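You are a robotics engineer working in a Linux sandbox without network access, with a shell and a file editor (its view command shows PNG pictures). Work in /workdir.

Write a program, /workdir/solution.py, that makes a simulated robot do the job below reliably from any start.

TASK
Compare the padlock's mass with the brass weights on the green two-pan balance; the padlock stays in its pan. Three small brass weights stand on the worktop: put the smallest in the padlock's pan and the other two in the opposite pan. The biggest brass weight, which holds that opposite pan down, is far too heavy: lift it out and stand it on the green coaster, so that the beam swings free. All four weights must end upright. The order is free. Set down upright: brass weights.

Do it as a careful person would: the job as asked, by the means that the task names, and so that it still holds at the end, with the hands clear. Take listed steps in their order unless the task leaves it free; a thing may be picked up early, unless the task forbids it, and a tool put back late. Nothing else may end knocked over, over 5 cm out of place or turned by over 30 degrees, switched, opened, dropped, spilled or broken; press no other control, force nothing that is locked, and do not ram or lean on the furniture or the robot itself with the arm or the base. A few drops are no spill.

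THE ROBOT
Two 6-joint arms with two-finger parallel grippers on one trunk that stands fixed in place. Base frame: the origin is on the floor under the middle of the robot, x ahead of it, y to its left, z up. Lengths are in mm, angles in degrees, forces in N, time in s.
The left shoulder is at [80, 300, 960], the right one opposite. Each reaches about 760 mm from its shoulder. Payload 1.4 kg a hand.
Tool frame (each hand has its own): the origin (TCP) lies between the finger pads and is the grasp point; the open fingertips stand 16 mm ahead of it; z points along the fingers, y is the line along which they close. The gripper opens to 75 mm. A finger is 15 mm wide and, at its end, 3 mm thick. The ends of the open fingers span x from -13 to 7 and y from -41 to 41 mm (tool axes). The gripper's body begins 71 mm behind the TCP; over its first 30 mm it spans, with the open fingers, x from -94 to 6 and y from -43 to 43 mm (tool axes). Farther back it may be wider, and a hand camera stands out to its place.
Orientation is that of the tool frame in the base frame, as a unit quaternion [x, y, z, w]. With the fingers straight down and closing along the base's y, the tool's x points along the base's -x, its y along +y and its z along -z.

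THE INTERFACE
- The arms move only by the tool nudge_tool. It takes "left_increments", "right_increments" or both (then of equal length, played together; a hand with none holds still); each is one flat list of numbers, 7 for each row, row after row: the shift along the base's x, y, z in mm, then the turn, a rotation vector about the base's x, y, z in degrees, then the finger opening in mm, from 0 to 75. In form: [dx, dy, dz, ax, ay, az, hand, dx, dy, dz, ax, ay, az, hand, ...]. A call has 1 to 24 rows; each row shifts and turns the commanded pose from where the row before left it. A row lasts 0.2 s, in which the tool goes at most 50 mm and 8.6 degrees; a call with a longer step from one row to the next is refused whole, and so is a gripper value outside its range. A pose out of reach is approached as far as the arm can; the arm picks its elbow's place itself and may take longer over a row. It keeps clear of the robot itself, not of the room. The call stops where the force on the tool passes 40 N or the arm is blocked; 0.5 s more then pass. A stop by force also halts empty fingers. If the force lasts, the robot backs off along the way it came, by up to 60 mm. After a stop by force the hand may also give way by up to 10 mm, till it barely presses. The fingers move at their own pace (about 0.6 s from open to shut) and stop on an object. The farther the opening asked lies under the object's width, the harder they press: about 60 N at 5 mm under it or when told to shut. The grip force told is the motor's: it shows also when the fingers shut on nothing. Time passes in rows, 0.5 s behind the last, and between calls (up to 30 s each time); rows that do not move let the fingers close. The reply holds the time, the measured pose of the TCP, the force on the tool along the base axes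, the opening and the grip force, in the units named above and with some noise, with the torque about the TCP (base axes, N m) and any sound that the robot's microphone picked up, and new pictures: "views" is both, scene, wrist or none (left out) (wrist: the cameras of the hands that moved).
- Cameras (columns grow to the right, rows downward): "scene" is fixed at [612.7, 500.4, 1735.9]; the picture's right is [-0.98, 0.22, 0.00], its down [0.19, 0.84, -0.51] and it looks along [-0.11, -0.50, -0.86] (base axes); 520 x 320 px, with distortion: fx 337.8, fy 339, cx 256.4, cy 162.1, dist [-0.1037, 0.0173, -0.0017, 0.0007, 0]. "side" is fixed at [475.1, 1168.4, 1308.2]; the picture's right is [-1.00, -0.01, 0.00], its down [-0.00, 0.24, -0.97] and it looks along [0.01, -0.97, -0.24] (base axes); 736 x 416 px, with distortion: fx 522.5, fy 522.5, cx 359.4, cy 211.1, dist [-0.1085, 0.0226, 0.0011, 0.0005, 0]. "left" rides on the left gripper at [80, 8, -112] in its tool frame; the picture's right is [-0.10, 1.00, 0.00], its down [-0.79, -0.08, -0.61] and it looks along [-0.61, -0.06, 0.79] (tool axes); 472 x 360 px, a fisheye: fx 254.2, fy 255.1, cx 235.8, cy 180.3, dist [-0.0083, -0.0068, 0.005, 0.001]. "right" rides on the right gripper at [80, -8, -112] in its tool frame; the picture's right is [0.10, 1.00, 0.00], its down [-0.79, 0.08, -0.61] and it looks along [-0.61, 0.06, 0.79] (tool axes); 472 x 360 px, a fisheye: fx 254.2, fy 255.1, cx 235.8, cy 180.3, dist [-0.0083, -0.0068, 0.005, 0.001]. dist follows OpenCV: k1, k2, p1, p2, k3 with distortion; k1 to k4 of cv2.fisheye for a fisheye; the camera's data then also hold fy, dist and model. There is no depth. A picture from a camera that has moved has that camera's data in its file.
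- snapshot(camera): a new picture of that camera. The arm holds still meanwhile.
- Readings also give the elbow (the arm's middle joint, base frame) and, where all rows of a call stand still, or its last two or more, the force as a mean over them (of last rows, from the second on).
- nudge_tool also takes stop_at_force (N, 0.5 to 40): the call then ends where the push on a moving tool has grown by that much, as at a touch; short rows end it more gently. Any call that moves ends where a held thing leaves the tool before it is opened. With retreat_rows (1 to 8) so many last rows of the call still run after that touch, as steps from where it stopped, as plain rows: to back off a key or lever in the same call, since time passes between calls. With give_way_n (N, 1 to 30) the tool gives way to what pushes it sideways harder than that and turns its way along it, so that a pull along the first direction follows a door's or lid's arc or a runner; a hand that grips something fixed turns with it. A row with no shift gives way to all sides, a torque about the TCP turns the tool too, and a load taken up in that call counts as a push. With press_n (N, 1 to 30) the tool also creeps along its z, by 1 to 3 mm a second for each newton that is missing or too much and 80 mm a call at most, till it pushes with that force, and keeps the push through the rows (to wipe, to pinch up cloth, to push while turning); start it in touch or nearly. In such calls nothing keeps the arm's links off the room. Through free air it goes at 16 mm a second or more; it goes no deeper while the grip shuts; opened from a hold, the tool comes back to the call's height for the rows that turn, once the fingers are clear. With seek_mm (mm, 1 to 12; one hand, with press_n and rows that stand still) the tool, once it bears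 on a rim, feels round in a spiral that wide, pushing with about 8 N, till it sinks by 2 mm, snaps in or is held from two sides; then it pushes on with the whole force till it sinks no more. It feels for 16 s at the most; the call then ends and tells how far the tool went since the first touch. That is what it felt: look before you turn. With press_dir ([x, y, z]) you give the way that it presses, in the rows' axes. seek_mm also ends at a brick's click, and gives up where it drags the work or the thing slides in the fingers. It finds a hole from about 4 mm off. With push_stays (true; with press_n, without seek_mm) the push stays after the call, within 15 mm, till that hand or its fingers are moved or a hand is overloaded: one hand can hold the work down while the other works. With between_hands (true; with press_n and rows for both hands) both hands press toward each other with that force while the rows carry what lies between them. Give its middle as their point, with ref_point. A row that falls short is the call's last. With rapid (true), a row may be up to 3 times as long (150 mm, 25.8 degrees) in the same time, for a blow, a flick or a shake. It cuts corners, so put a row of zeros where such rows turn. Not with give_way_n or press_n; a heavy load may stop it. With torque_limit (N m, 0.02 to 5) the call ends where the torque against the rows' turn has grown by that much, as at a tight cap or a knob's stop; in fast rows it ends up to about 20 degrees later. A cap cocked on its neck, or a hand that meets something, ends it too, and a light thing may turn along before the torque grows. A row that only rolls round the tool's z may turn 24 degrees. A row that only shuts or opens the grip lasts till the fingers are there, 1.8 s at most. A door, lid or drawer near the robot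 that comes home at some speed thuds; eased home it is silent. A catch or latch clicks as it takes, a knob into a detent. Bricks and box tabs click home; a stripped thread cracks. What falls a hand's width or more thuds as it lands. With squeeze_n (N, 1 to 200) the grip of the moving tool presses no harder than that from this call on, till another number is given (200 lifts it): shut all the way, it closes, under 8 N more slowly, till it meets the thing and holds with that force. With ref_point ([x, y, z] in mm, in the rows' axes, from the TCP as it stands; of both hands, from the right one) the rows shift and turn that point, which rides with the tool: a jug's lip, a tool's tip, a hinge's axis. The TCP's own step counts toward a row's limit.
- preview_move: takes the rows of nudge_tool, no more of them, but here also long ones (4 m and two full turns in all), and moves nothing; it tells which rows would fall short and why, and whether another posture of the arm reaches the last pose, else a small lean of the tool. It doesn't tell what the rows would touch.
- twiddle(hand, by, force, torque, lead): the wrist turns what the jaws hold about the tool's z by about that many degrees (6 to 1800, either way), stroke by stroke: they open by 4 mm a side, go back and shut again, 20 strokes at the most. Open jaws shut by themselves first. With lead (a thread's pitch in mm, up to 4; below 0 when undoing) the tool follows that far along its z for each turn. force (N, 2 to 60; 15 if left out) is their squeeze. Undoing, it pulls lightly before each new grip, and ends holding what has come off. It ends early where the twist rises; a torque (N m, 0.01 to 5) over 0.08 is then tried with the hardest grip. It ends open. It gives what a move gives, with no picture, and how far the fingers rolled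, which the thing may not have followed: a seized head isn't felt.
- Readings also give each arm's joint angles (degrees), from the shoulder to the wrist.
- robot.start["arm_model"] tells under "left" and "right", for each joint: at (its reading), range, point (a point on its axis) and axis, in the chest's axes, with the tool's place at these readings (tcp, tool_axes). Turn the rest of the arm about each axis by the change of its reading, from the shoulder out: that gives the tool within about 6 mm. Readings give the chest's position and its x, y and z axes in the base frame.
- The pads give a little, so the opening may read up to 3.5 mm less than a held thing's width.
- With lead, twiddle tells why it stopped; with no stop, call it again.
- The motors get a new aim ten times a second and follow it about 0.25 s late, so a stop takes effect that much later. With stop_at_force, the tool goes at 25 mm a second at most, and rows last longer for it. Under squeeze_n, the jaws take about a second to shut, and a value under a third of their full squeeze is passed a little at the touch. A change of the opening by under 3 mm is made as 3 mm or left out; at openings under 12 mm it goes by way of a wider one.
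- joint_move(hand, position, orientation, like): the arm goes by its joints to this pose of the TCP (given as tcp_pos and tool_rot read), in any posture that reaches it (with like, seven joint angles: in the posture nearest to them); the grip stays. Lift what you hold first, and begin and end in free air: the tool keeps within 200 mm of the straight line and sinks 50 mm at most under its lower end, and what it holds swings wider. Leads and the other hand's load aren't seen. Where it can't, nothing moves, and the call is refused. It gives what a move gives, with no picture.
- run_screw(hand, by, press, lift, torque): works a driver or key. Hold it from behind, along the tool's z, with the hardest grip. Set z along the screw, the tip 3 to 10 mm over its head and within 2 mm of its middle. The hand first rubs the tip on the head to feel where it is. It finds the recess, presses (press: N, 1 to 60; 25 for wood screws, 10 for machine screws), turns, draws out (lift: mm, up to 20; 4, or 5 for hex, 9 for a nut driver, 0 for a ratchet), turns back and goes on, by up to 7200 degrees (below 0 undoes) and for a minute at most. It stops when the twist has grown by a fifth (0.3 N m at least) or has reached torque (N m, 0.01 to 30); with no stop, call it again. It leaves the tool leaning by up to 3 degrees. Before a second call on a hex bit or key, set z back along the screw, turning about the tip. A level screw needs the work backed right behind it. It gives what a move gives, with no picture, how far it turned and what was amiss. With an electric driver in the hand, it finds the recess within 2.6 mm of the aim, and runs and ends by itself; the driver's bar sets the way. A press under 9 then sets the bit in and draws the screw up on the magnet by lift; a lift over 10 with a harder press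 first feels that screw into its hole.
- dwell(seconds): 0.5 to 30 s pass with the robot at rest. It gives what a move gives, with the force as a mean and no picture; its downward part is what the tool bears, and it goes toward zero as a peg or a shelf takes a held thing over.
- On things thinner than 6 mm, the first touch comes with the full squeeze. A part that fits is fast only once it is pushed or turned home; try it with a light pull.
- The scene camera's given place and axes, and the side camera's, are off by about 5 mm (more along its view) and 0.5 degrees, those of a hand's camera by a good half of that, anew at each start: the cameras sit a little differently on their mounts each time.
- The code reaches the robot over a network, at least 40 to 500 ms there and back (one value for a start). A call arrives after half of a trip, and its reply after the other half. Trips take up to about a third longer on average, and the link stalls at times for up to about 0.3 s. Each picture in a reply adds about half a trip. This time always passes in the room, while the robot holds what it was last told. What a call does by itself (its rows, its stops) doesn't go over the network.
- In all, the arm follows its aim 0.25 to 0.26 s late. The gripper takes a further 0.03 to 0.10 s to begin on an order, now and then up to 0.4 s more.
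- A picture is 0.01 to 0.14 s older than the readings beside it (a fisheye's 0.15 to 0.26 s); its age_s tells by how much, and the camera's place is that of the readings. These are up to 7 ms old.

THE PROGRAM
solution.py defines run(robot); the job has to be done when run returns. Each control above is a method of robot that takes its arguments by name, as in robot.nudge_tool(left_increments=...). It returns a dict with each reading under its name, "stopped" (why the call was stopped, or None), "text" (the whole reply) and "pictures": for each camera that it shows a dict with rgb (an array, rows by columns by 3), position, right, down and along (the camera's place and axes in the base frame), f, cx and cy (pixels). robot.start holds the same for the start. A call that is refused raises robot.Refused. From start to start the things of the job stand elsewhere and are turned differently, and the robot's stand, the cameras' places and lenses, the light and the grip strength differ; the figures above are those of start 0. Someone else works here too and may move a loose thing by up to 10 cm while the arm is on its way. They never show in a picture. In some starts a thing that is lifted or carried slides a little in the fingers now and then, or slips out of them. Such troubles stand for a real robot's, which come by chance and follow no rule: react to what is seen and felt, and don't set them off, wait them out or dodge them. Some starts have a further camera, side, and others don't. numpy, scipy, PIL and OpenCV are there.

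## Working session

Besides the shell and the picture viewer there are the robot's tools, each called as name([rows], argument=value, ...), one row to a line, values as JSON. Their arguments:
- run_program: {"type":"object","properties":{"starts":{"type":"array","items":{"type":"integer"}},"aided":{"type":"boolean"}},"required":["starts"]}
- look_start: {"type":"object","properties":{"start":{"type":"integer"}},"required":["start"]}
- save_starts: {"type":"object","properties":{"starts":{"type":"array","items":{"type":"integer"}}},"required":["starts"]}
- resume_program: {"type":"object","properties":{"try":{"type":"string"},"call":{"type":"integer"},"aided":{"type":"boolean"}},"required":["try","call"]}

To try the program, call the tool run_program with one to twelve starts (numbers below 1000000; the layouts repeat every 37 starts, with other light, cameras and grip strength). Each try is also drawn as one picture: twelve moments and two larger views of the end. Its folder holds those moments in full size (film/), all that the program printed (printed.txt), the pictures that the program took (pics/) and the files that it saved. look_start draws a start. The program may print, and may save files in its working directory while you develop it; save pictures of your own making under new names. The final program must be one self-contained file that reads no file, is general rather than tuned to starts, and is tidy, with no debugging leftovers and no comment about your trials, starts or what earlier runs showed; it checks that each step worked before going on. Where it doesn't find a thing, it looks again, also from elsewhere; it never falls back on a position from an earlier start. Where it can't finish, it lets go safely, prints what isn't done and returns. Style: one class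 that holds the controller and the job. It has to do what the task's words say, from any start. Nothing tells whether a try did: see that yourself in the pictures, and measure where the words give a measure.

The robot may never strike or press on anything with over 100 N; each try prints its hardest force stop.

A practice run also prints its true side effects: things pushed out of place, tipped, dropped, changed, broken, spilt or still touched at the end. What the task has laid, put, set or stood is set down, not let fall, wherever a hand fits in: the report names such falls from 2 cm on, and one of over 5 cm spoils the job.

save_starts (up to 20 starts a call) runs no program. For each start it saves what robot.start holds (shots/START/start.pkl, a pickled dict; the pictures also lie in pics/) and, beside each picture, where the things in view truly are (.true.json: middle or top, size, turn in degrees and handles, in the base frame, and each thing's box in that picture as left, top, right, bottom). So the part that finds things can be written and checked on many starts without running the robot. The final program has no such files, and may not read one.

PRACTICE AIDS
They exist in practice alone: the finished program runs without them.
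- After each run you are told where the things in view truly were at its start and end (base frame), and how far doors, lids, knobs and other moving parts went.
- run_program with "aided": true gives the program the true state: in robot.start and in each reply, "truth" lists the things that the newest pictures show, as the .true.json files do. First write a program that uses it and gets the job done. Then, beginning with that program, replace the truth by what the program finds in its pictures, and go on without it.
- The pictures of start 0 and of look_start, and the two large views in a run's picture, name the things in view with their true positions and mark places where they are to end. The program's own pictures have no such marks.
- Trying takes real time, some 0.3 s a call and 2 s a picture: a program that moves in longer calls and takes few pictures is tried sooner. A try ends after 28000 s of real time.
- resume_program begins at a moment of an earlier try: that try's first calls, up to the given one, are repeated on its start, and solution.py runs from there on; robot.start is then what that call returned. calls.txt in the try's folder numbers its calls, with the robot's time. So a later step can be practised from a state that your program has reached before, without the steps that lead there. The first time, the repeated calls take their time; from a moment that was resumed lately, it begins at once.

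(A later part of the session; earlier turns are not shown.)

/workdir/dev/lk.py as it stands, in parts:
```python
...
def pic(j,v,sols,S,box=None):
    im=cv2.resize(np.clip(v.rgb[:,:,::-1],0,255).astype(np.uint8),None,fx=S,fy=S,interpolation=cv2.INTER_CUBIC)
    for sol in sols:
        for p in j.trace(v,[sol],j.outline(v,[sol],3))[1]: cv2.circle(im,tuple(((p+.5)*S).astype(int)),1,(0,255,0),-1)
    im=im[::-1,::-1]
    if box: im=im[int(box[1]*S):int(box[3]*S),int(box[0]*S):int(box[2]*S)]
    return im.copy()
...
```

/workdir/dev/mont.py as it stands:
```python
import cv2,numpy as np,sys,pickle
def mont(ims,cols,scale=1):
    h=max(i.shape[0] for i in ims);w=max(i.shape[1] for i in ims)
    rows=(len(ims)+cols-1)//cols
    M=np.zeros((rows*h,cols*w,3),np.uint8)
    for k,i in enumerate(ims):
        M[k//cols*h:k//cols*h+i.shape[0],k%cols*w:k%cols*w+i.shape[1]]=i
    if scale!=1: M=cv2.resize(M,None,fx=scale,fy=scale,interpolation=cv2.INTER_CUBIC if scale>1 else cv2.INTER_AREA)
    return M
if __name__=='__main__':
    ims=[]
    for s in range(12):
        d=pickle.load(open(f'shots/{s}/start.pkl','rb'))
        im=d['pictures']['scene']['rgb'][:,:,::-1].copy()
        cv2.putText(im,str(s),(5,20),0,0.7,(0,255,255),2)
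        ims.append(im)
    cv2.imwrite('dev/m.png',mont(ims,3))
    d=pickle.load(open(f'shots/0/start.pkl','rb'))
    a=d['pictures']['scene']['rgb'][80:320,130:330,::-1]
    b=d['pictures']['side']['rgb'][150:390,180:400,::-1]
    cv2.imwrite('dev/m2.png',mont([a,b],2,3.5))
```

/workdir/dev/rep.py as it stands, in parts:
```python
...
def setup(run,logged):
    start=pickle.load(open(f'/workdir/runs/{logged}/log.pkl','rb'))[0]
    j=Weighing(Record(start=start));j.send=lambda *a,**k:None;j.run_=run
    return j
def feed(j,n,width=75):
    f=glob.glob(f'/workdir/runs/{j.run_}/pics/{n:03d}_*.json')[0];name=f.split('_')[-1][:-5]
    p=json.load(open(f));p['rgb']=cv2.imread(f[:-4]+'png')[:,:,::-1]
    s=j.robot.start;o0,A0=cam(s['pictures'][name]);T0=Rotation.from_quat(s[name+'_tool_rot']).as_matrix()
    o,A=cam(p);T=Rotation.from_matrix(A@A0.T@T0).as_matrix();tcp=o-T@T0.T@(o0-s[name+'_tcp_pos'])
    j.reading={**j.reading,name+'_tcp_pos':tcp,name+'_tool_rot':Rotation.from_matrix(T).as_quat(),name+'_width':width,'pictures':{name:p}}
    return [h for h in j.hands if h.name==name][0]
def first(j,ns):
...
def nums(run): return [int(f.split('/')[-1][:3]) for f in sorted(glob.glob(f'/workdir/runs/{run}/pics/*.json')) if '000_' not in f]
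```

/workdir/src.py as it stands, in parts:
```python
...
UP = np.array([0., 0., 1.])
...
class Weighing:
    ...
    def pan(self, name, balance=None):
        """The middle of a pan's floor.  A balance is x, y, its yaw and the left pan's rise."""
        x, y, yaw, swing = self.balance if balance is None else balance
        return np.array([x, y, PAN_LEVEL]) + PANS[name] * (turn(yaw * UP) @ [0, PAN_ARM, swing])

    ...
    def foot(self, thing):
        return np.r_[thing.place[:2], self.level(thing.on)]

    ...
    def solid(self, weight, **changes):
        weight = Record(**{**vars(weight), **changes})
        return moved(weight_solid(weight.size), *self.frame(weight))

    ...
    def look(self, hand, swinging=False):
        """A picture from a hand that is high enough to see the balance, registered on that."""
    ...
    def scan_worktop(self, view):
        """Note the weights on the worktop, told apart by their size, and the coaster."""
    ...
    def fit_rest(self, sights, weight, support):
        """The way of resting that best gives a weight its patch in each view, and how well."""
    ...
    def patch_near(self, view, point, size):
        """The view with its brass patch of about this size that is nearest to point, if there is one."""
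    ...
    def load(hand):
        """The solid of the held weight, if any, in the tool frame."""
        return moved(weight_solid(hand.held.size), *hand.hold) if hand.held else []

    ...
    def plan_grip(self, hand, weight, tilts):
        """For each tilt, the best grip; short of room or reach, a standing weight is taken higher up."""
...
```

View /workdir/runs/043_start431/film.png

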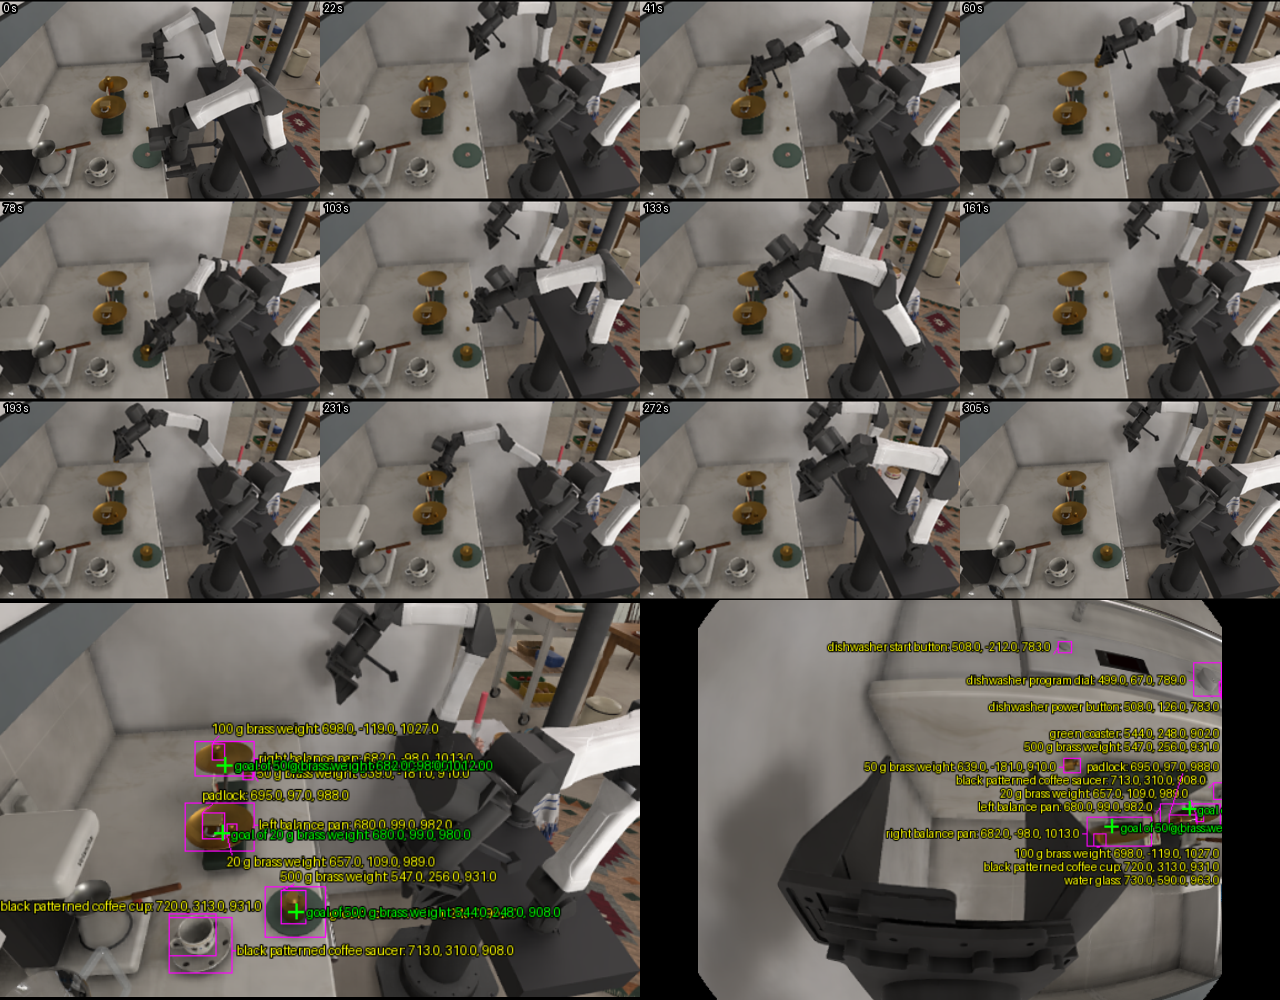

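View /workdir/runs/043_start436/film.png

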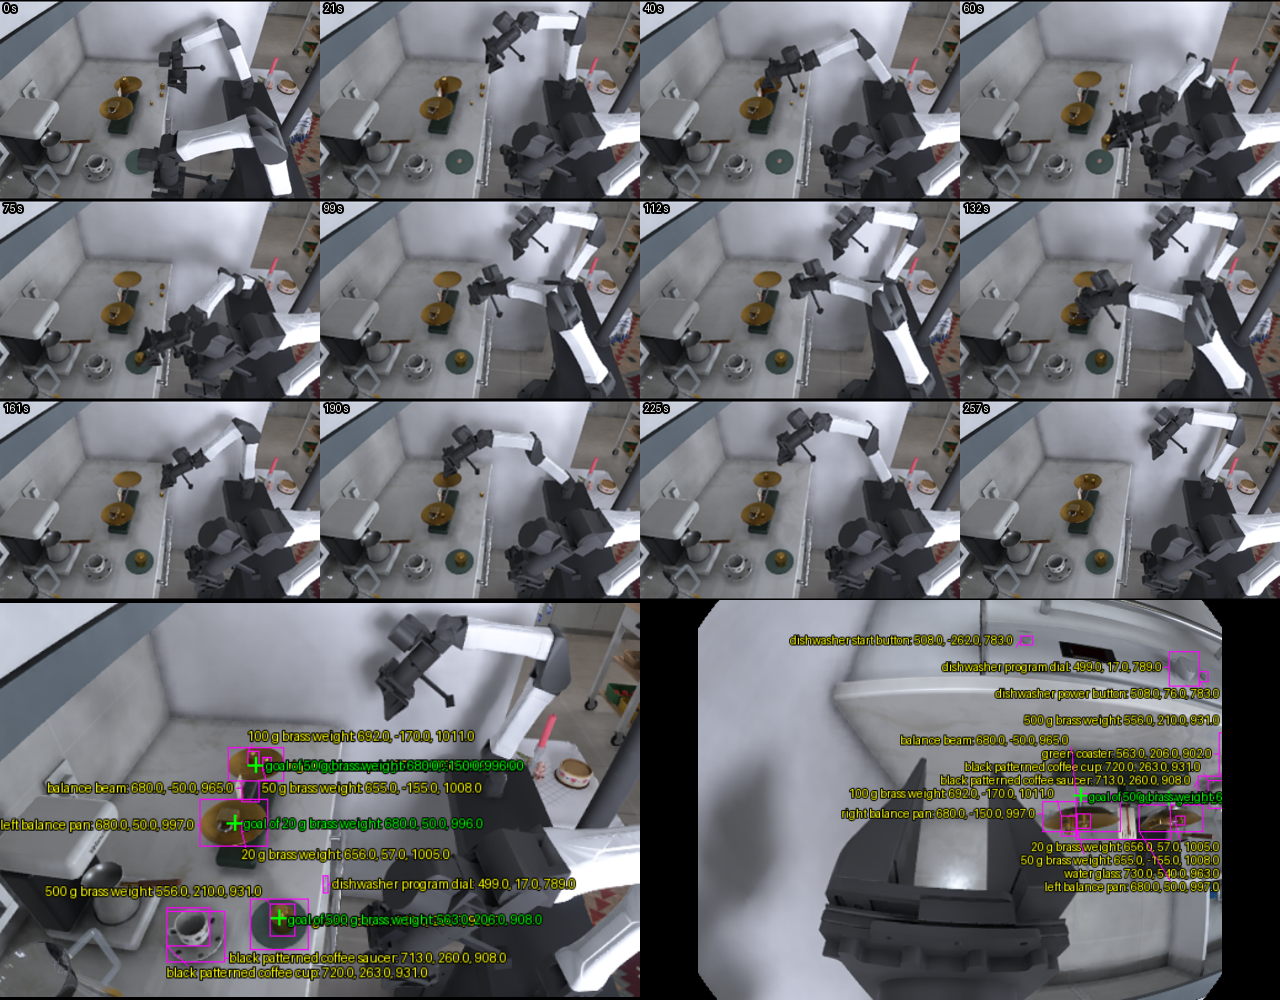

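```bash
cd /workdir && ls runs/043_start431/pics | grep png | tail -24 | tr '\n' ' '; echo; sed -n 100,118p runs/043_start431/calls.txt | tr '\n' ';'; echo; cat dev/lk.py; cat dev/build.sh; cat dev/rep.py | head -50
```

```text
104_left.png 109_right.png 111_right.png 114_right.png 116_right.png 118_right.png 124_right.png 128_right.png 130_right.png 140_right.png 145_right.png 147_right.png 150_right.png 152_right.png 157_right.png 163_right.png 168_right.png 174_right.png 179_left.png 181_left.png 184_right.png 187_right.png 190_right.png 192_right.png 
100 186.3 s nudge_tool;101 190.6 s nudge_tool;102 193.2 s nudge_tool;103 194.1 s nudge_tool;104 197.2 s nudge_tool;105 198.1 s nudge_tool;106 200.3 s nudge_tool;107 202.4 s nudge_tool;108 203.6 s nudge_tool;109 204.9 s nudge_tool;110 206.1 s nudge_tool;111 208.2 s nudge_tool;112 209.9 s nudge_tool;113 212.2 s nudge_tool;114 213.1 s nudge_tool;115 218.0 s nudge_tool;116 220.9 s nudge_tool;117 224.3 s nudge_tool;118 225.2 s nudge_tool;
"""lk.py RUN cols scale crop call... : montage of looks with the noted models drawn"""
import sys,glob,pickle,numpy as np,cv2
sys.path.insert(0,'/workdir');sys.path.insert(0,'/workdir/dev');from src import *;from mont import mont
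np.set_printoptions(precision=1,suppress=True,linewidth=170)
def load(run):
    return pickle.load(open(glob.glob(f'/workdir/runs/{run}/log.pkl')[-1],'rb'))
def state(D,n):
    import copy
    start,L=D;_,name,rep,vs=[l for l in L if l[0]==n][0]
    j=Weighing.__new__(Weighing);vars(j).update(copy.deepcopy(vs));j.robot=Record(start=start);j.reading=rep;j.send=lambda *a,**k:None
    return j,[h for h in j.hands if h.name==name][0]
def pic(j,v,sols,S,box=None):
    im=cv2.resize(np.clip(v.rgb[:,:,::-1],0,255).astype(np.uint8),None,fx=S,fy=S,interpolation=cv2.INTER_CUBIC)
    for sol in sols:
        for p in j.trace(v,[sol],j.outline(v,[sol],3))[1]: cv2.circle(im,tuple(((p+.5)*S).astype(int)),1,(0,255,0),-1)
    im=im[::-1,::-1]
    if box: im=im[int(box[1]*S):int(box[3]*S),int(box[0]*S):int(box[2]*S)]
    return im.copy()
if __name__=='__main__':
    D=load(sys.argv[1]);S=float(sys.argv[3]);box=eval(sys.argv[4]);ims=[]
    for n in map(int,sys.argv[5:]):
        j,h=state(D,n);v=j.look(h,False)
        sols=j.balance_solids(j.balance)+[moved(weight_solid(w.size),j.foot(w)) for w in j.weights if w.on not in(None,'hand')]
        if h.held: sols.append(moved(j.load(h),v.origin,v.axes))
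        im=pic(j,v,sols,S,box);cv2.putText(im,str(n),(5,18),0,.6,(0,255,255),1);ims.append(im)
    cv2.imwrite('/workdir/dev/m.png',mont(ims,int(sys.argv[2])))
cd /workdir; cat src.py dev/hook.py > solution.py; python -m py_compile solution.py
"""offline readings from the pictures of an unlogged run; start taken from a logged run of the same start"""
import sys,glob,json,pickle,numpy as np,cv2
sys.path.insert(0,'/workdir');sys.path.insert(0,'/workdir/dev');from src import *
from mont import mont
from lk import pic
np.set_printoptions(precision=1,suppress=True,linewidth=170)
def cam(p): return np.array(p['position'],float),np.array([p['right'],p['down'],p['along']]).T
def setup(run,logged):
    start=pickle.load(open(f'/workdir/runs/{logged}/log.pkl','rb'))[0]
    j=Weighing(Record(start=start));j.send=lambda *a,**k:None;j.run_=run
    return j
def feed(j,n,width=75):
    f=glob.glob(f'/workdir/runs/{j.run_}/pics/{n:03d}_*.json')[0];name=f.split('_')[-1][:-5]
    p=json.load(open(f));p['rgb']=cv2.imread(f[:-4]+'png')[:,:,::-1]
    s=j.robot.start;o0,A0=cam(s['pictures'][name]);T0=Rotation.from_quat(s[name+'_tool_rot']).as_matrix()
    o,A=cam(p);T=Rotation.from_matrix(A@A0.T@T0).as_matrix();tcp=o-T@T0.T@(o0-s[name+'_tcp_pos'])
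    j.reading={**j.reading,name+'_tcp_pos':tcp,name+'_tool_rot':Rotation.from_matrix(T).as_quat(),name+'_width':width,'pictures':{name:p}}
    return [h for h in j.hands if h.name==name][0]
def first(j,ns):
    for name in ('scene','side'):
        if j.balance is None and name in j.robot.start['pictures']: j.find_balance(j.new_view(j.robot.start['pictures'][name]))
    H=[]
    for pair in (ns[:2],ns[2:]):
        V=[]
        for k,n in enumerate(pair):
            h=feed(j,n);h.registered=False;V.append(j.look(h,k==0))
        for v in V:
            if v.registered: j.scan_worktop(v)
        H.append(V[0]);j.scan_pan(V[0],h.name+' pan');print(h.name,[v.registered for v in V],h.shift,np.degrees(turn_vector(h.skew)))
    j.find_padlock(H)
    for w in j.weights: w.goal={500:'coaster',20:'left pan'}.get(w.grams,'right pan')
    print(j.balance,j.padlock,j.coaster,[(w.on,w.place) for w in j.weights])
def nums(run): return [int(f.split('/')[-1][:3]) for f in sorted(glob.glob(f'/workdir/runs/{run}/pics/*.json')) if '000_' not in f]
```

```bash
cd /workdir && python3 - <<'E'
import sys,json,cv2,numpy as np
sys.path.insert(0,'dev');from mont import mont
ims=[]
for n in (140,145,147,150,152,157,163,168,174):
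    f=f'runs/043_start431/pics/{n:03d}_right'
    im=cv2.imread(f+'.png')[::-1,::-1].copy();p=json.load(open(f+'.json'))
    print(n,np.round(p['position']),np.round(p['along'],2))
    cv2.putText(im,str(n),(5,18),0,.6,(0,255,255),1);ims.append(im)
cv2.imwrite('dev/m.png',mont(ims,3))
E
```

```text
140 [ 542. -172. 1061.] [0.93 0.32 0.19]
145 [ 544. -383.  999.] [0.46 0.89 0.05]
147 [ 574. -340.  957.] [0.45 0.89 0.06]
150 [ 588. -311.  933.] [0.45 0.89 0.05]
152 [ 595. -296.  921.] [0.45 0.89 0.06]
157 [ 600. -296.  916.] [0.45 0.89 0.06]
163 [ 593. -293.  918.] [0.45 0.89 0.06]
168 [ 594. -297.  916.] [0.45 0.89 0.06]
174 [ 569. -336.  960.] [0.46 0.89 0.05]
```

View /workdir/dev/m.png

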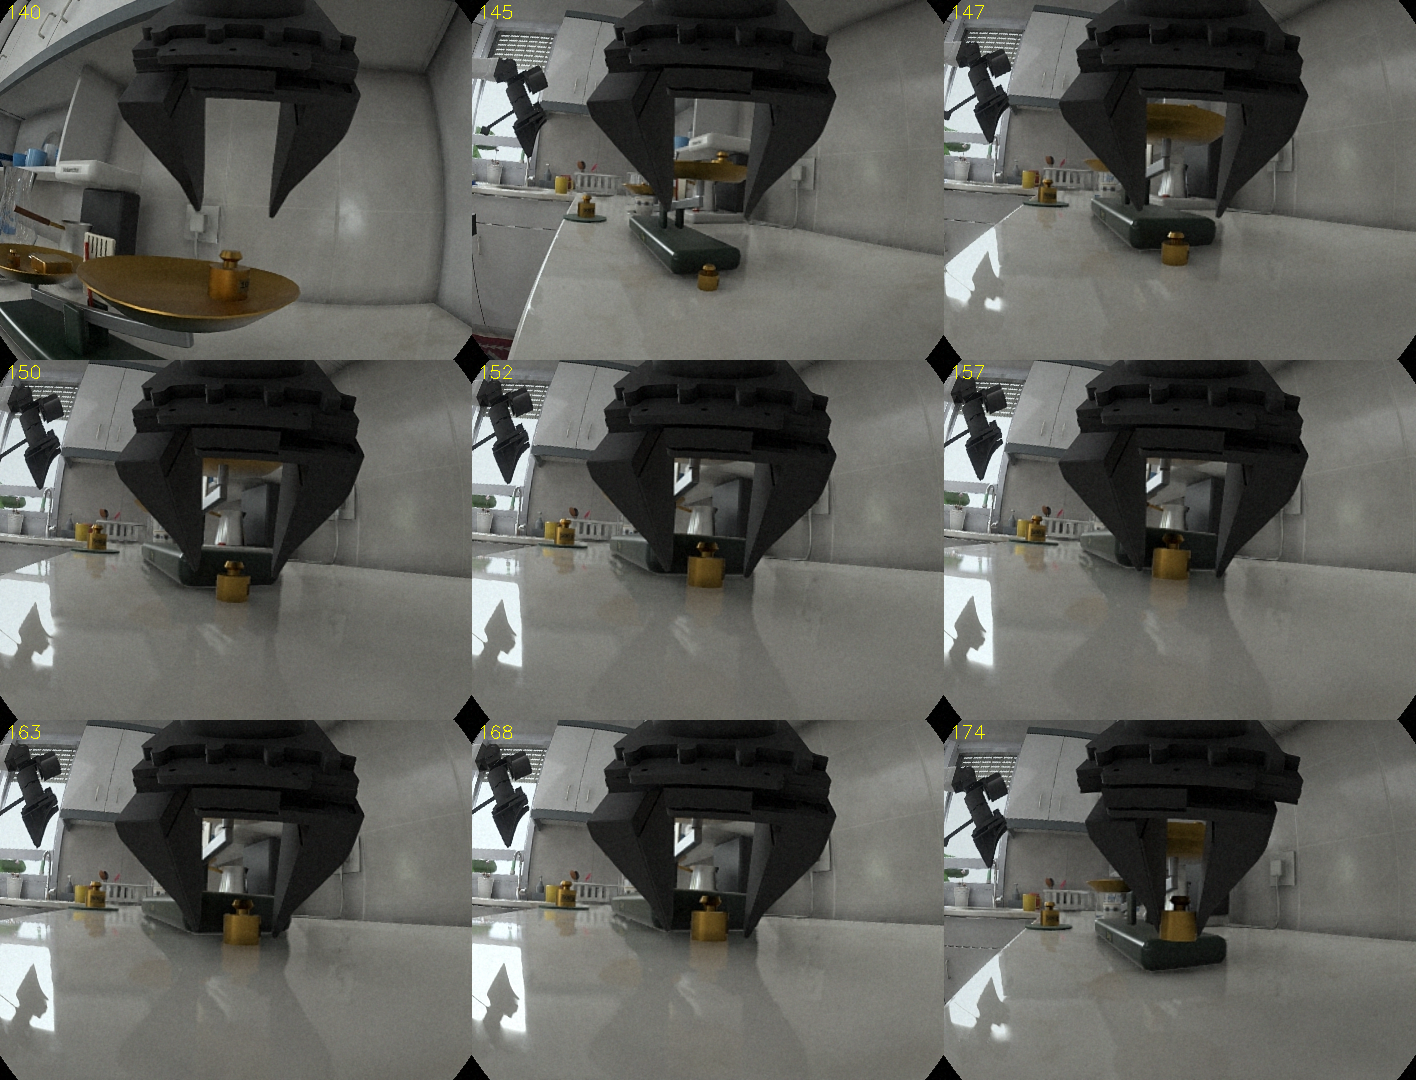

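```bash
cd /workdir && cp src.py dev/final_v10.py && sh dev/build.sh && cat dev/hook.py
```

```text
# ---- dev hook
import pickle, copy, sys, time, traceback
def run(robot):
    np.set_printoptions(precision=1, suppress=True, linewidth=200)
    out = open('log.txt', 'w'); looks = []; sends = []; depth = [0]; goods = []
    def log(*a): out.write(' ' * depth[0] + ' '.join(str(x) for x in a).replace('  ', ' ').replace('[ ', '[') + '\n'); out.flush()
    def tr(s):
        T = {}
        for q in s.reading.get('truth', []) or []:
            if 'size' in q and 'weight' in q['name']: T[q['name'].split()[0]] = (*q['centre'][:2], q['foot_top_z'][0], q['tilt'])
        return ' '.join(f"{k}:{','.join(str(int(x)) for x in v)}" for k, v in T.items())
    def wrap(name, after=None, before=None):
        f = getattr(Weighing, name)
        def g(s, *a, **k):
            if before: log(name, before(s, *a, **k)); depth[0] += 1
            n = len(goods)
            try: r = f(s, *a, **k)
            except Exception as e:
                if before: log('!!', name, repr(e))
                raise
            finally:
                if before: depth[0] -= 1
            if after: log(name, after(s, r, goods[n:], *a, **k))
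            return r
        setattr(Weighing, name, g)
    f0 = Weighing.fit
    def fit(s, *a, **k):
        r = f0(s, *a, **k); goods.append(round(float(r.good), 2)); return r
    Weighing.fit = fit
    s0 = Weighing.send; N = [0]
    def send(s, hand, steps, **o):
        N[0] += 1
        try: s0(s, hand, steps, **o)
        finally:
            r = s.reading; sends.append((N[0], hand.name, np.array(steps), {k: v for k, v in r.items() if k not in ('pictures', 'truth')}, hand.held and hand.held.grams, hand.burden, hand.lag.copy(), sys._getframe(1).f_code.co_name))
            if o.get('views'): looks.append((N[0], hand.name, r, copy.deepcopy({k: v for k, v in vars(s).items() if k not in ('robot', 'reading')})))
            else: log(f"#{N[0]} {r['t']:.0f}s", sys._getframe(1).f_code.co_name, hand.name[0], len(steps), s.pose(hand)[0], 'w', r[hand.name + '_width'], 'f', np.array(r[hand.name + '_force']).round(), r['stopped'] or '', r['text'].partition('sound')[2][:60])
    Weighing.send = send
    st = lambda x: x and f"t{x.tilt:.0f} az{x.azimuth:.0f} sl{x.slope}{'H%s' % x.higher if x.higher else ''} m{x.merit:.1f}"
    W = lambda s: ' '.join(f"{w.grams}:{w.on}{w.place if w.on else ''}" for w in s.weights)
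    wrap('glance', lambda s, r, g, h: f"#{N[0]} {h.name[0]} T {tr(s)}")
    wrap('look', lambda s, r, g, h, *a, **k: f"#{N[0]} {h.name[0]} {r.registered} {max(g or [0])}/{len(g)} sh{h.shift} sk{np.degrees(turn_vector(h.skew))} sw{s.balance[3] if s.balance is not None else 0:.1f}")
    wrap('scan_worktop', lambda s, r, g, v: f"{g} {W(s)} c{s.coaster}")
    wrap('track', lambda s, r, g, v, w, *a: f"{r} {g} {w.grams} {w.place} shz{v.hand.shift[2]:.1f}")
    wrap('find_in_pan', lambda s, r, g, v, w, n: f"{r} {g} {w.grams} {w.place}")
    wrap('find_padlock', lambda s, r, g, v: f"{s.padlock and (s.padlock.place - s.pan(s.padlock.on)[:2], round(np.degrees(s.padlock.yaw)))}")
    wrap('measure_hold', lambda s, r, g, v: f"{g} {v.hand.hold[0]} up{np.degrees(np.arctan2(-v.hand.hold[1][0,2],-v.hand.hold[1][2,2])):.1f}")
    wrap('plan', lambda s, r, g, w: f"{w.grams} {r[0].name} {st(r[1])} {r[2]} bal{s.balance}")
    wrap('choose_setting', lambda s, r, g, *a: f"{st(r)} {r.place}")
    wrap('approach', None, lambda s, h, w, x: f"{h.name} {w.grams}")
    wrap('lift', None, lambda s, h, w: f"{h.name} {w.grams}")
    wrap('inspect', None, lambda s: '')
    wrap('examine', lambda s, r, g, w: f"{g[-12:]} {w.place} lean{w.lean} b{w.bearing}", lambda s, w: w.grams)
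    wrap('plan_righting', lambda s, r, g, w: f"{w.grams} {r[0].name} {st(r[1])}")
    e0 = Weighing.eases_off
    def eo(s, h):
        d = h.command - s.read_pose(h)[0]; r = e0(s, h)
        if r: log('EASED', d)
        return r
    Weighing.eases_off = eo
    wrap('put', None, lambda s, h, x: f"{h.name} {x}")
    wrap('lower', None, lambda s, h, t, *a: f"{t}")
    wrap('survey', None, lambda s, w: w[0].grams)
    wrap('trim', None, lambda s, h, t, *a: f"{t}")
    wrap('move', None, lambda s, h, t, *a, **k: f"{t}")
    try: globals().get('experiment', Weighing.run)(Weighing(robot))
    except Exception: log(traceback.format_exc()); raise
    finally: pickle.dump((robot.start, looks), open('log.pkl', 'wb')); pickle.dump((robot.start['arm_model'], robot.start['chest position'], sends), open('sends.pkl', 'wb'))
```

run_program(starts=[431], aided=true)

```text
start 431: the program ran to its end; ended at 277 s after 141 calls; force stops 0; side effects: none; picture: runs/044_start431/film.png
truly, at the start (base frame, mm): 20 g brass weight middle [534.0, 121.0, 909.0], turned -66.0 degrees; left balance pan top [680.0, 99.0, 1012.0], turned -90.0 degrees; 100 g brass weight middle [527.0, -108.0, 915.0], turned 8.0 degrees; right balance pan top [680.0, -99.0, 980.0], turned -90.0 degrees; 50 g brass weight middle [661.0, -170.0, 912.0], turned 70.0 degrees; 500 g brass weight middle [700.0, -99.0, 1006.0], turned 0.0 degrees; green coaster middle [544.0, 248.0, 902.0], turned -107.0 degrees; dishwasher start button middle [508.0, -212.0, 783.0], slid to -0.0 (shut 0.0, open 2.0); dishwasher power button middle [508.0, 126.0, 783.0], slid to -0.0 (shut 0.0, open 2.0); dishwasher program dial middle [499.0, 67.0, 789.0], turned to 0.0 degrees (shut 0.0, open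 240.0); black patterned coffee saucer middle [713.0, 310.0, 908.0], turned 0.0 degrees; black patterned coffee cup middle [720.0, 313.0, 931.0], turned 19.0 degrees; right balance pan middle [680.0, -99.0, 982.0], turned to -9.0 degrees (shut -12.0, open 12.0); left balance pan middle [680.0, 99.0, 1013.0], turned to -9.0 degrees (shut -12.0, open 12.0); padlock middle [695.0, 96.0, 1019.0], turned 0.0 degrees; two-pan balance middle [680.0, 0.0, 967.0], turned -90.0 degrees
truly, at the end (base frame, mm): 20 g brass weight middle [658.0, 109.0, 1005.0], turned -62.0 degrees; left balance pan top [681.0, 101.0, 996.0], turned -89.0 degrees; 100 g brass weight middle [699.0, -120.0, 1011.0], turned 3.0 degrees; right balance pan top [684.0, -99.0, 996.0], turned -89.0 degrees; 50 g brass weight middle [660.0, -106.0, 1008.0], turned 33.0 degrees; 500 g brass weight middle [549.0, 255.0, 931.0], turned 22.0 degrees; green coaster middle [544.0, 248.0, 902.0], turned -107.0 degrees; dishwasher start button middle [508.0, -212.0, 783.0], slid to -0.0 (shut 0.0, open 2.0); black patterned coffee cup middle [720.0, 313.0, 931.0], turned 19.0 degrees; black patterned coffee saucer middle [713.0, 310.0, 908.0], turned 0.0 degrees; dishwasher power button middle [508.0, 126.0, 783.0], slid to -0.0 (shut 0.0, open 2.0); left balance pan middle [681.0, 101.0, 997.0], turned to -0.0 degrees (shut -12.0, open 12.0); dishwasher program dial middle [499.0, 67.0, 789.0], turned to 0.0 degrees (shut 0.0, open 240.0); right balance pan middle [684.0, -99.0, 997.0], turned to -0.0 degrees (shut -12.0, open 12.0); padlock middle [696.0, 99.0, 1003.0], turned 1.0 degrees; water glass middle [730.0, 590.0, 963.0], turned 25.0 degrees
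truly, parts that move: dishwasher start button slides from 0 (shut) to 2 (open) mm: -0 at the start, -0 to -0 on the way, -0 at the end; dishwasher power button slides from 0 (shut) to 2 (open) mm: -0 at the start, -0 to -0 on the way, -0 at the end; dishwasher program dial turns from 0 (shut) to 240 (open) degrees: 0 at the start, 0 to 0 on the way, 0 at the end; right balance pan turns from -12 (shut) to 12 (open) degrees: -9 at the start, -9 to -9 on the way, -9 at the end; left balance pan turns from -12 (shut) to 12 (open) degrees: -9 at the start, -9 to -9 on the way, -9 at the end; balance beam turns from -9 (shut) to 9 (open) degrees: 9 at the start, -9 to 9 on the way, 0 at the end; coffee machine button slides from 0 (shut) to 3 (open) mm: -0 at the start, -0 to -0 on the way, -0 at the end; right balance pan turns from -12 (shut) to 12 (open) degrees: 9 at the start, 9 to 9 on the way, 9 at the end
```

```bash
cd /workdir && cp dev/final_v10.py solution.py; awk '/^plan 50 /{p=1} p' runs/044_start431/log.txt | head -62 | cut -c1-170 | sed 's/ T 20:.*50:/ T 50:/'
python3 - <<'E'
import pickle,numpy as np
start,L=pickle.load(open('runs/044_start431/log.pkl','rb'))
last=None
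for n,name,r,vs in L:
    for q in r.get('truth') or []:
        if q['name']=='right balance pan' and 'size' in q:
            c=np.round(q.get('centre',q.get('top')),1)[:2]
            if last is None or abs(c-last).max()>.3: print(n,name,c);last=c
            break
E
```

```text
plan 50 right t54 az60 sl1.2 m0.4 right pan bal[686.  -4.8 -0. -15.8]
approach right 50
 #100 200s set_fingers r 2 [676.9 -132.4 1080. ] w 43.5 f [2. 1. 0.] 
 move [517. -175.9 1080. ]
  #101 203s glide r 11 [516.3 -175.3 1081.2] w 43.5 f [4. 1. 3.] 
 move [610.2 -265.  997.9]
  #102 206s glide r 14 [611.6 -266.2 1001.1] w 43.5 f [-12.  4. -4.] 
 glance #103 r T 50:661,-170,900,0 500:549,255,905,0
 look #103 r True 0.38/1 sh[-1.1 -7.3 -3.9] sk[1.1 1.5 -0.4] sw-15.8
 scan_worktop [0.75, 0.93] 500:coaster[555.9 210.1] 20:left pan[663. 102.8] 100:right pan[701.4 -125.2] 50:worktop[663.2 -180.3] c[548.5 246.3]
 track True [0.79] 50 [664.3 -178.5] shz-3.0
 move [631.2 -220.  955.9]
  #104 210s glide r 10 [629.4 -219.  953.8] w 43.5 f [5. -0. -0.] 
 glance #105 r T 50:661,-170,900,0 500:549,255,905,0
 track True [0.62] 50 [662.3 -173.7] shz-4.0
 move [647.2 -192.7 931.9]
  #106 213s glide r 6 [648.3 -192.9 938.8] w 43.5 f [-5. -0. -1.] 
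 glance #107 r T 50:661,-170,900,0 500:549,255,905,0
 track True [0.62] 50 [662.2 -172.5] shz-3.1
 move [656. -180.3 919.9]
  #108 216s glide r 7 [651.1 -182.2 920.4] w 43.8 f [-11. -3.  0.] 
 glance #109 r T 50:661,-170,900,0 500:549,255,905,0
 track True [0.68] 50 [662.7 -171.3] shz-3.0
 trim [658. -177.2 917.9]
  #110 218s trim r 3 [652.4 -182.6 918.1] w 43.8 f [-11. -4.  1.] 
  #111 219s trim r 3 [657.7 -182.9 916.4] w 43.5 f [-14. -6.  0.] 
  #112 220s trim r 3 [659.2 -182.5 917. ] w 43.5 f [-10. -6.  1.] 
  #113 222s eases_off r 4 [659.8 -183.3 917. ] w 43.5 f [5. -2. 2.] 
  EASED [8.3 16.5 -4.8]
 glance #114 r T 50:661,-170,900,0 500:549,255,905,0
 track True [0.74] 50 [660.9 -173.5] shz-4.4
 trim [656.2 -179.3 917.9]
  #115 224s trim r 3 [659. -182.5 916.1] w 43.5 f [0. -4. -0.] 
  #116 225s trim r 3 [658.5 -181.9 916. ] w 43.5 f [2. -3. -0.] 
  #117 227s trim r 3 [656.1 -178.9 916.6] w 43.5 f [6. -3. 0.] 
  #118 228s trim r 3 [655.8 -178.8 916.6] w 43.5 f [-2. -2. -1.] 
 glance #119 r T 50:661,-170,900,0 500:549,255,905,0
 track True [0.69] 50 [660.7 -172.8] shz-5.3
lift right 50
 #120 230s set_fingers r 2 [654.4 -175.2 916.8] w 19.2 f [-1. -1. -0.] 
 move [654.4 -175.2 926.8]
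  #121 232s glide r 6 [652.1 -172.1 926.5] w 19.2 f [-2. -1. -3.] 
 #122 235s glide r 11 [628.6 -207.3 965.7] w 19.2 f [8. 0. 1.] 
put right right pan
 glance #123 r T 50:631,-195,949,0 500:549,255,905,0
 measure_hold [0.73] [10.7 0.3 14.1] up55.5
 choose_setting t55 az18 sl0.5 m11.0 [660. -110.7]
 move [550. -220.1 1108.6]
  #124 240s glide r 15 [548.8 -219.7 1109.6] w 19.2 f [2. 1. -1.] 
 move [616.7 -124.7 1108.6]
  #125 243s glide r 12 [615. -124. 1114.8] w 18.9 f [-8. -3. -5.] 
 glance #126 r T 50:618,-117,1100,1 500:549,255,905,0
 look #126 r True 0.7/6 sh[-1.7 -7.3 -2.4] sk[1.5 1.2 -0.2] sw-15.6
 measure_hold [0.83] [10.7 0.4 14.4] up55.7
 scan_worktop [] 500:coaster[555.9 210.1] 20:left pan[663. 102.8] 100:right pan[701.4 -125.2] 50:hand[660.7 -172.8] c[548.5 246.3]
 choose_setting t56 az18 sl0.5 m10.8 [660. -110.7]
 move [636.4 -118.5 1066.5]
  #127 248s glide r 8 [637.5 -119. 1064.3] w 18.9 f [-4. -1. -1.] 
 glance #128 r T 50:640,-109,1046,0 500:549,255,905,0
 look #128 r True 0.6/1 sh[-2.3 -4.4 -3.2] sk[1.5 1.3 -0.1] sw-15.6
 measure_hold [0.84] [10.9 0.3 14.2] up56.1
 move [654.8 -112.7 1039.6]
5 left [680. -99.]
114 right [684. -99.]
123 right [684. -98.]
135 right [684. -99.]
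```

```bash
cd /workdir && cat > dev/q20.py <<'E'
from rep import *
from lk import load,state
import copy
j=setup('043_start431','044_start431');ns=nums('043_start431');first(j,ns[:4])
W={w.grams:w for w in j.weights}
vars(W[500]).update(on='coaster',place=j.coaster);j.balance[3]=-16
vars(W[20]).update(on='left pan',place=j.pan('left pan')[:2]+[-23,9]);vars(W[100]).update(on='right pan',place=j.pan('right pan')[:2]+[16,-20])
w=W[50];vars(w).update(on=None,fell=True,aloft=True)
for n,sw in ((179,1),(181,0),(184,1),(187,0)):
    h=feed(j,n);h.registered=False;v=j.look(h,bool(sw))
    if v.registered:j.scan_worktop(v)
    print(n,v.registered,w.on,w.place,w.lean,w.bearing)
S=[];ims=[]
for n in (190,192):
    h=feed(j,n);v=j.look(h);S+=j.patch_near(v,j.foot(w)+10*UP,w.size)
lk,st=j.fit_rest(S,w,'worktop');print(lk,st);vars(w).update(st)
for v,b in S:
    c=b.mean(0);im=pic(j,v,[j.solid(w)],4);x,y=(np.array([472,360])-c)*4
    ims.append(cv2.copyMakeBorder(im,300,300,300,300,0)[int(y)+50:int(y)+500,int(x)+20:int(x)+580])
cv2.imwrite('/workdir/dev/m.png',mont(ims,2))
print('bal',j.balance)
for b in range(0,180,15):
    w.bearing=b
    print(b,[(h.name,[(t,int(g.azimuth),round(g.merit,1)) for t,g in j.plan_grip(h,w,range(16,84,12)).items()]) for h in j.hands])
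pickle.dump({k:v for k,v in vars(j).items() if k not in('send',)},open('/workdir/dev/s431.pkl','wb'))
E
cd dev && timeout 500 python3 q20.py
```

```text
left [True, True] [-0.6 -1.4  0.5] [-0.2  2.1 -2.9]
right [True, True] [-1.7 -4.1  3.4] [ 1.6  1.  -0.6]
[685.4  -5.   -0.   15.8] namespace(on='left pan', place=array([699.7,  90. ]), yaw=np.float64(5.934119456780721)) [548.8 247.5] [('right pan', array([ 705.2, -104.3])), ('worktop', array([537.4, 118.3])), ('worktop', array([ 529.2, -112.6])), ('worktop', array([ 663.8, -176.9]))]
179 True None [ 663.8 -176.9] 0 0
181 True None [ 663.8 -176.9] 0 0
184 True worktop [ 640.7 -190.4] 90 120
187 True worktop [ 640.7 -190.4] 90 120
0.8799930098483391 {'on': 'worktop', 'lean': 90, 'bearing': 120, 'fell': True, 'place': array([ 640.5, -193.3])}
bal [685.4  -5.   -0.  -15.7]
0 [('left', []), ('right', [(40, -1, np.float64(-6.6)), (52, -1, np.float64(1.2))])]
15 [('left', []), ('right', [(40, 22, np.float64(-4.9)), (52, 22, np.float64(1.4))])]
30 [('left', []), ('right', [(40, 22, np.float64(-4.9)), (52, 35, np.float64(5.1))])]
45 [('left', []), ('right', [(40, 35, np.float64(-6.4)), (52, 50, np.float64(9.2))])]
60 [('left', []), ('right', [(52, 58, np.float64(8.7))])]
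75 [('left', []), ('right', [(52, 58, np.float64(5.3))])]
90 [('left', []), ('right', [(52, 58, np.float64(-3.6))])]
105 [('left', []), ('right', [])]
120 [('left', []), ('right', [])]
135 [('left', []), ('right', [(52, -29, np.float64(-9.1))])]
150 [('left', []), ('right', [(52, -14, np.float64(-4.2))])]
165 [('left', []), ('right', [(40, -14, np.float64(-8.1)), (52, -1, np.float64(-1.0))])]
```

View /workdir/dev/m.png

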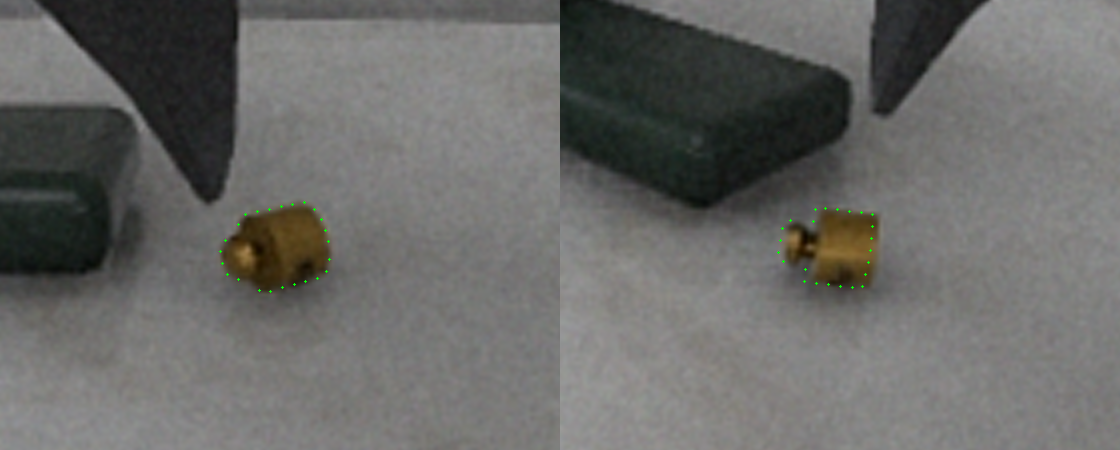

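```bash
cd /workdir && cat dev/sub.py; cat dev/exp_tip.py
```

```text
def sub(*pairs,fn='/workdir/src.py'):
    s=open(fn).read()
    for a,b in zip(pairs[::2],pairs[1::2]):
        assert s.count(a)==1,(s.count(a),a)
        s=s.replace(a,b)
    open(fn,'w').write(s)
def method(name,text,fn='/workdir/src.py'):
    import re
    s=open(fn).read()
    m=re.search(r'(    @staticmethod\n)?    def '+name+r'\(.*?\n(?=\n    (def|@static|# ---)|\n\ndef )',s,re.S)
    open(fn,'w').write(s[:m.start()]+text.strip('\n')+'\n'+s[m.end():])


def experiment(s):
    rng = np.random.default_rng(int(abs(s.reading['left_tcp_pos'][0] * 1000 + s.reading['right_tcp_pos'][1] * 77)))
    s.attempt(s.prepare); s.survey(s.weights)
    for w in s.weights: w.goal = "worktop"
    def right(w):
        s.recover()
        if w.on is None: s.survey([w])
        if w.fell: s.examine(w)
        if w.lean:
            hand, grip, support = s.plan_righting(w); w.tried.append(grip.tilt)
            s.approach(hand, w, grip); w.tried.pop(); s.lift(hand, w); s.put(hand, support)
    for cycle, w in enumerate([s.weights[k] for k in (2, 1, 3, 2)]):
        try:
            s.recover()
            if w.on is None: s.survey([w])
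            if w.lean: continue
            hand = s.hands[int(w.place[1] < s.balance[1])]
            grips = s.plan_grip(hand, w, [44, 48, 52]); g = max(grips.values(), key=lambda g: g.merit)
            s.approach(hand, w, g); s.lift(hand, w)
            for _ in range(199):
                place = np.array([rng.uniform(545, 575), rng.uniform(-330, -20) if hand.side < 0 else rng.uniform(-20, 100), 936])
                axes = tool_axes(rng.uniform(35, 75), s.radial(hand, place) + rng.uniform(-30, 30)) @ turn([0, 0, rng.choice([-1, 1]) * rng.uniform(1.2, 1.6)])
                if all(np.linalg.norm(o.place - place[:2]) > 95 for o in s.weights if o.on == 'worktop') and np.linalg.norm(s.coaster - place[:2]) > 100 and s.reaches(hand, place + 40 * UP, axes): break
            s.travel(hand, place + [-20, 0, 45], axes)
            s.move(hand, place, axes, speed=10)
            hand.held, hand.burden = None, 0.; vars(w).update(on=None, place=place[:2], fell=True)
            s.set_fingers(hand, w.size + 14); s.move(hand, place + [-30, 0, 60], axes)
        except (RuntimeError, ValueError) as e: print('setup', e); continue
        for k in range(6):
            if s.attempt(right, w) and not w.lean and not w.fell: print(cycle, w.grams, 'stands after', k); break
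```

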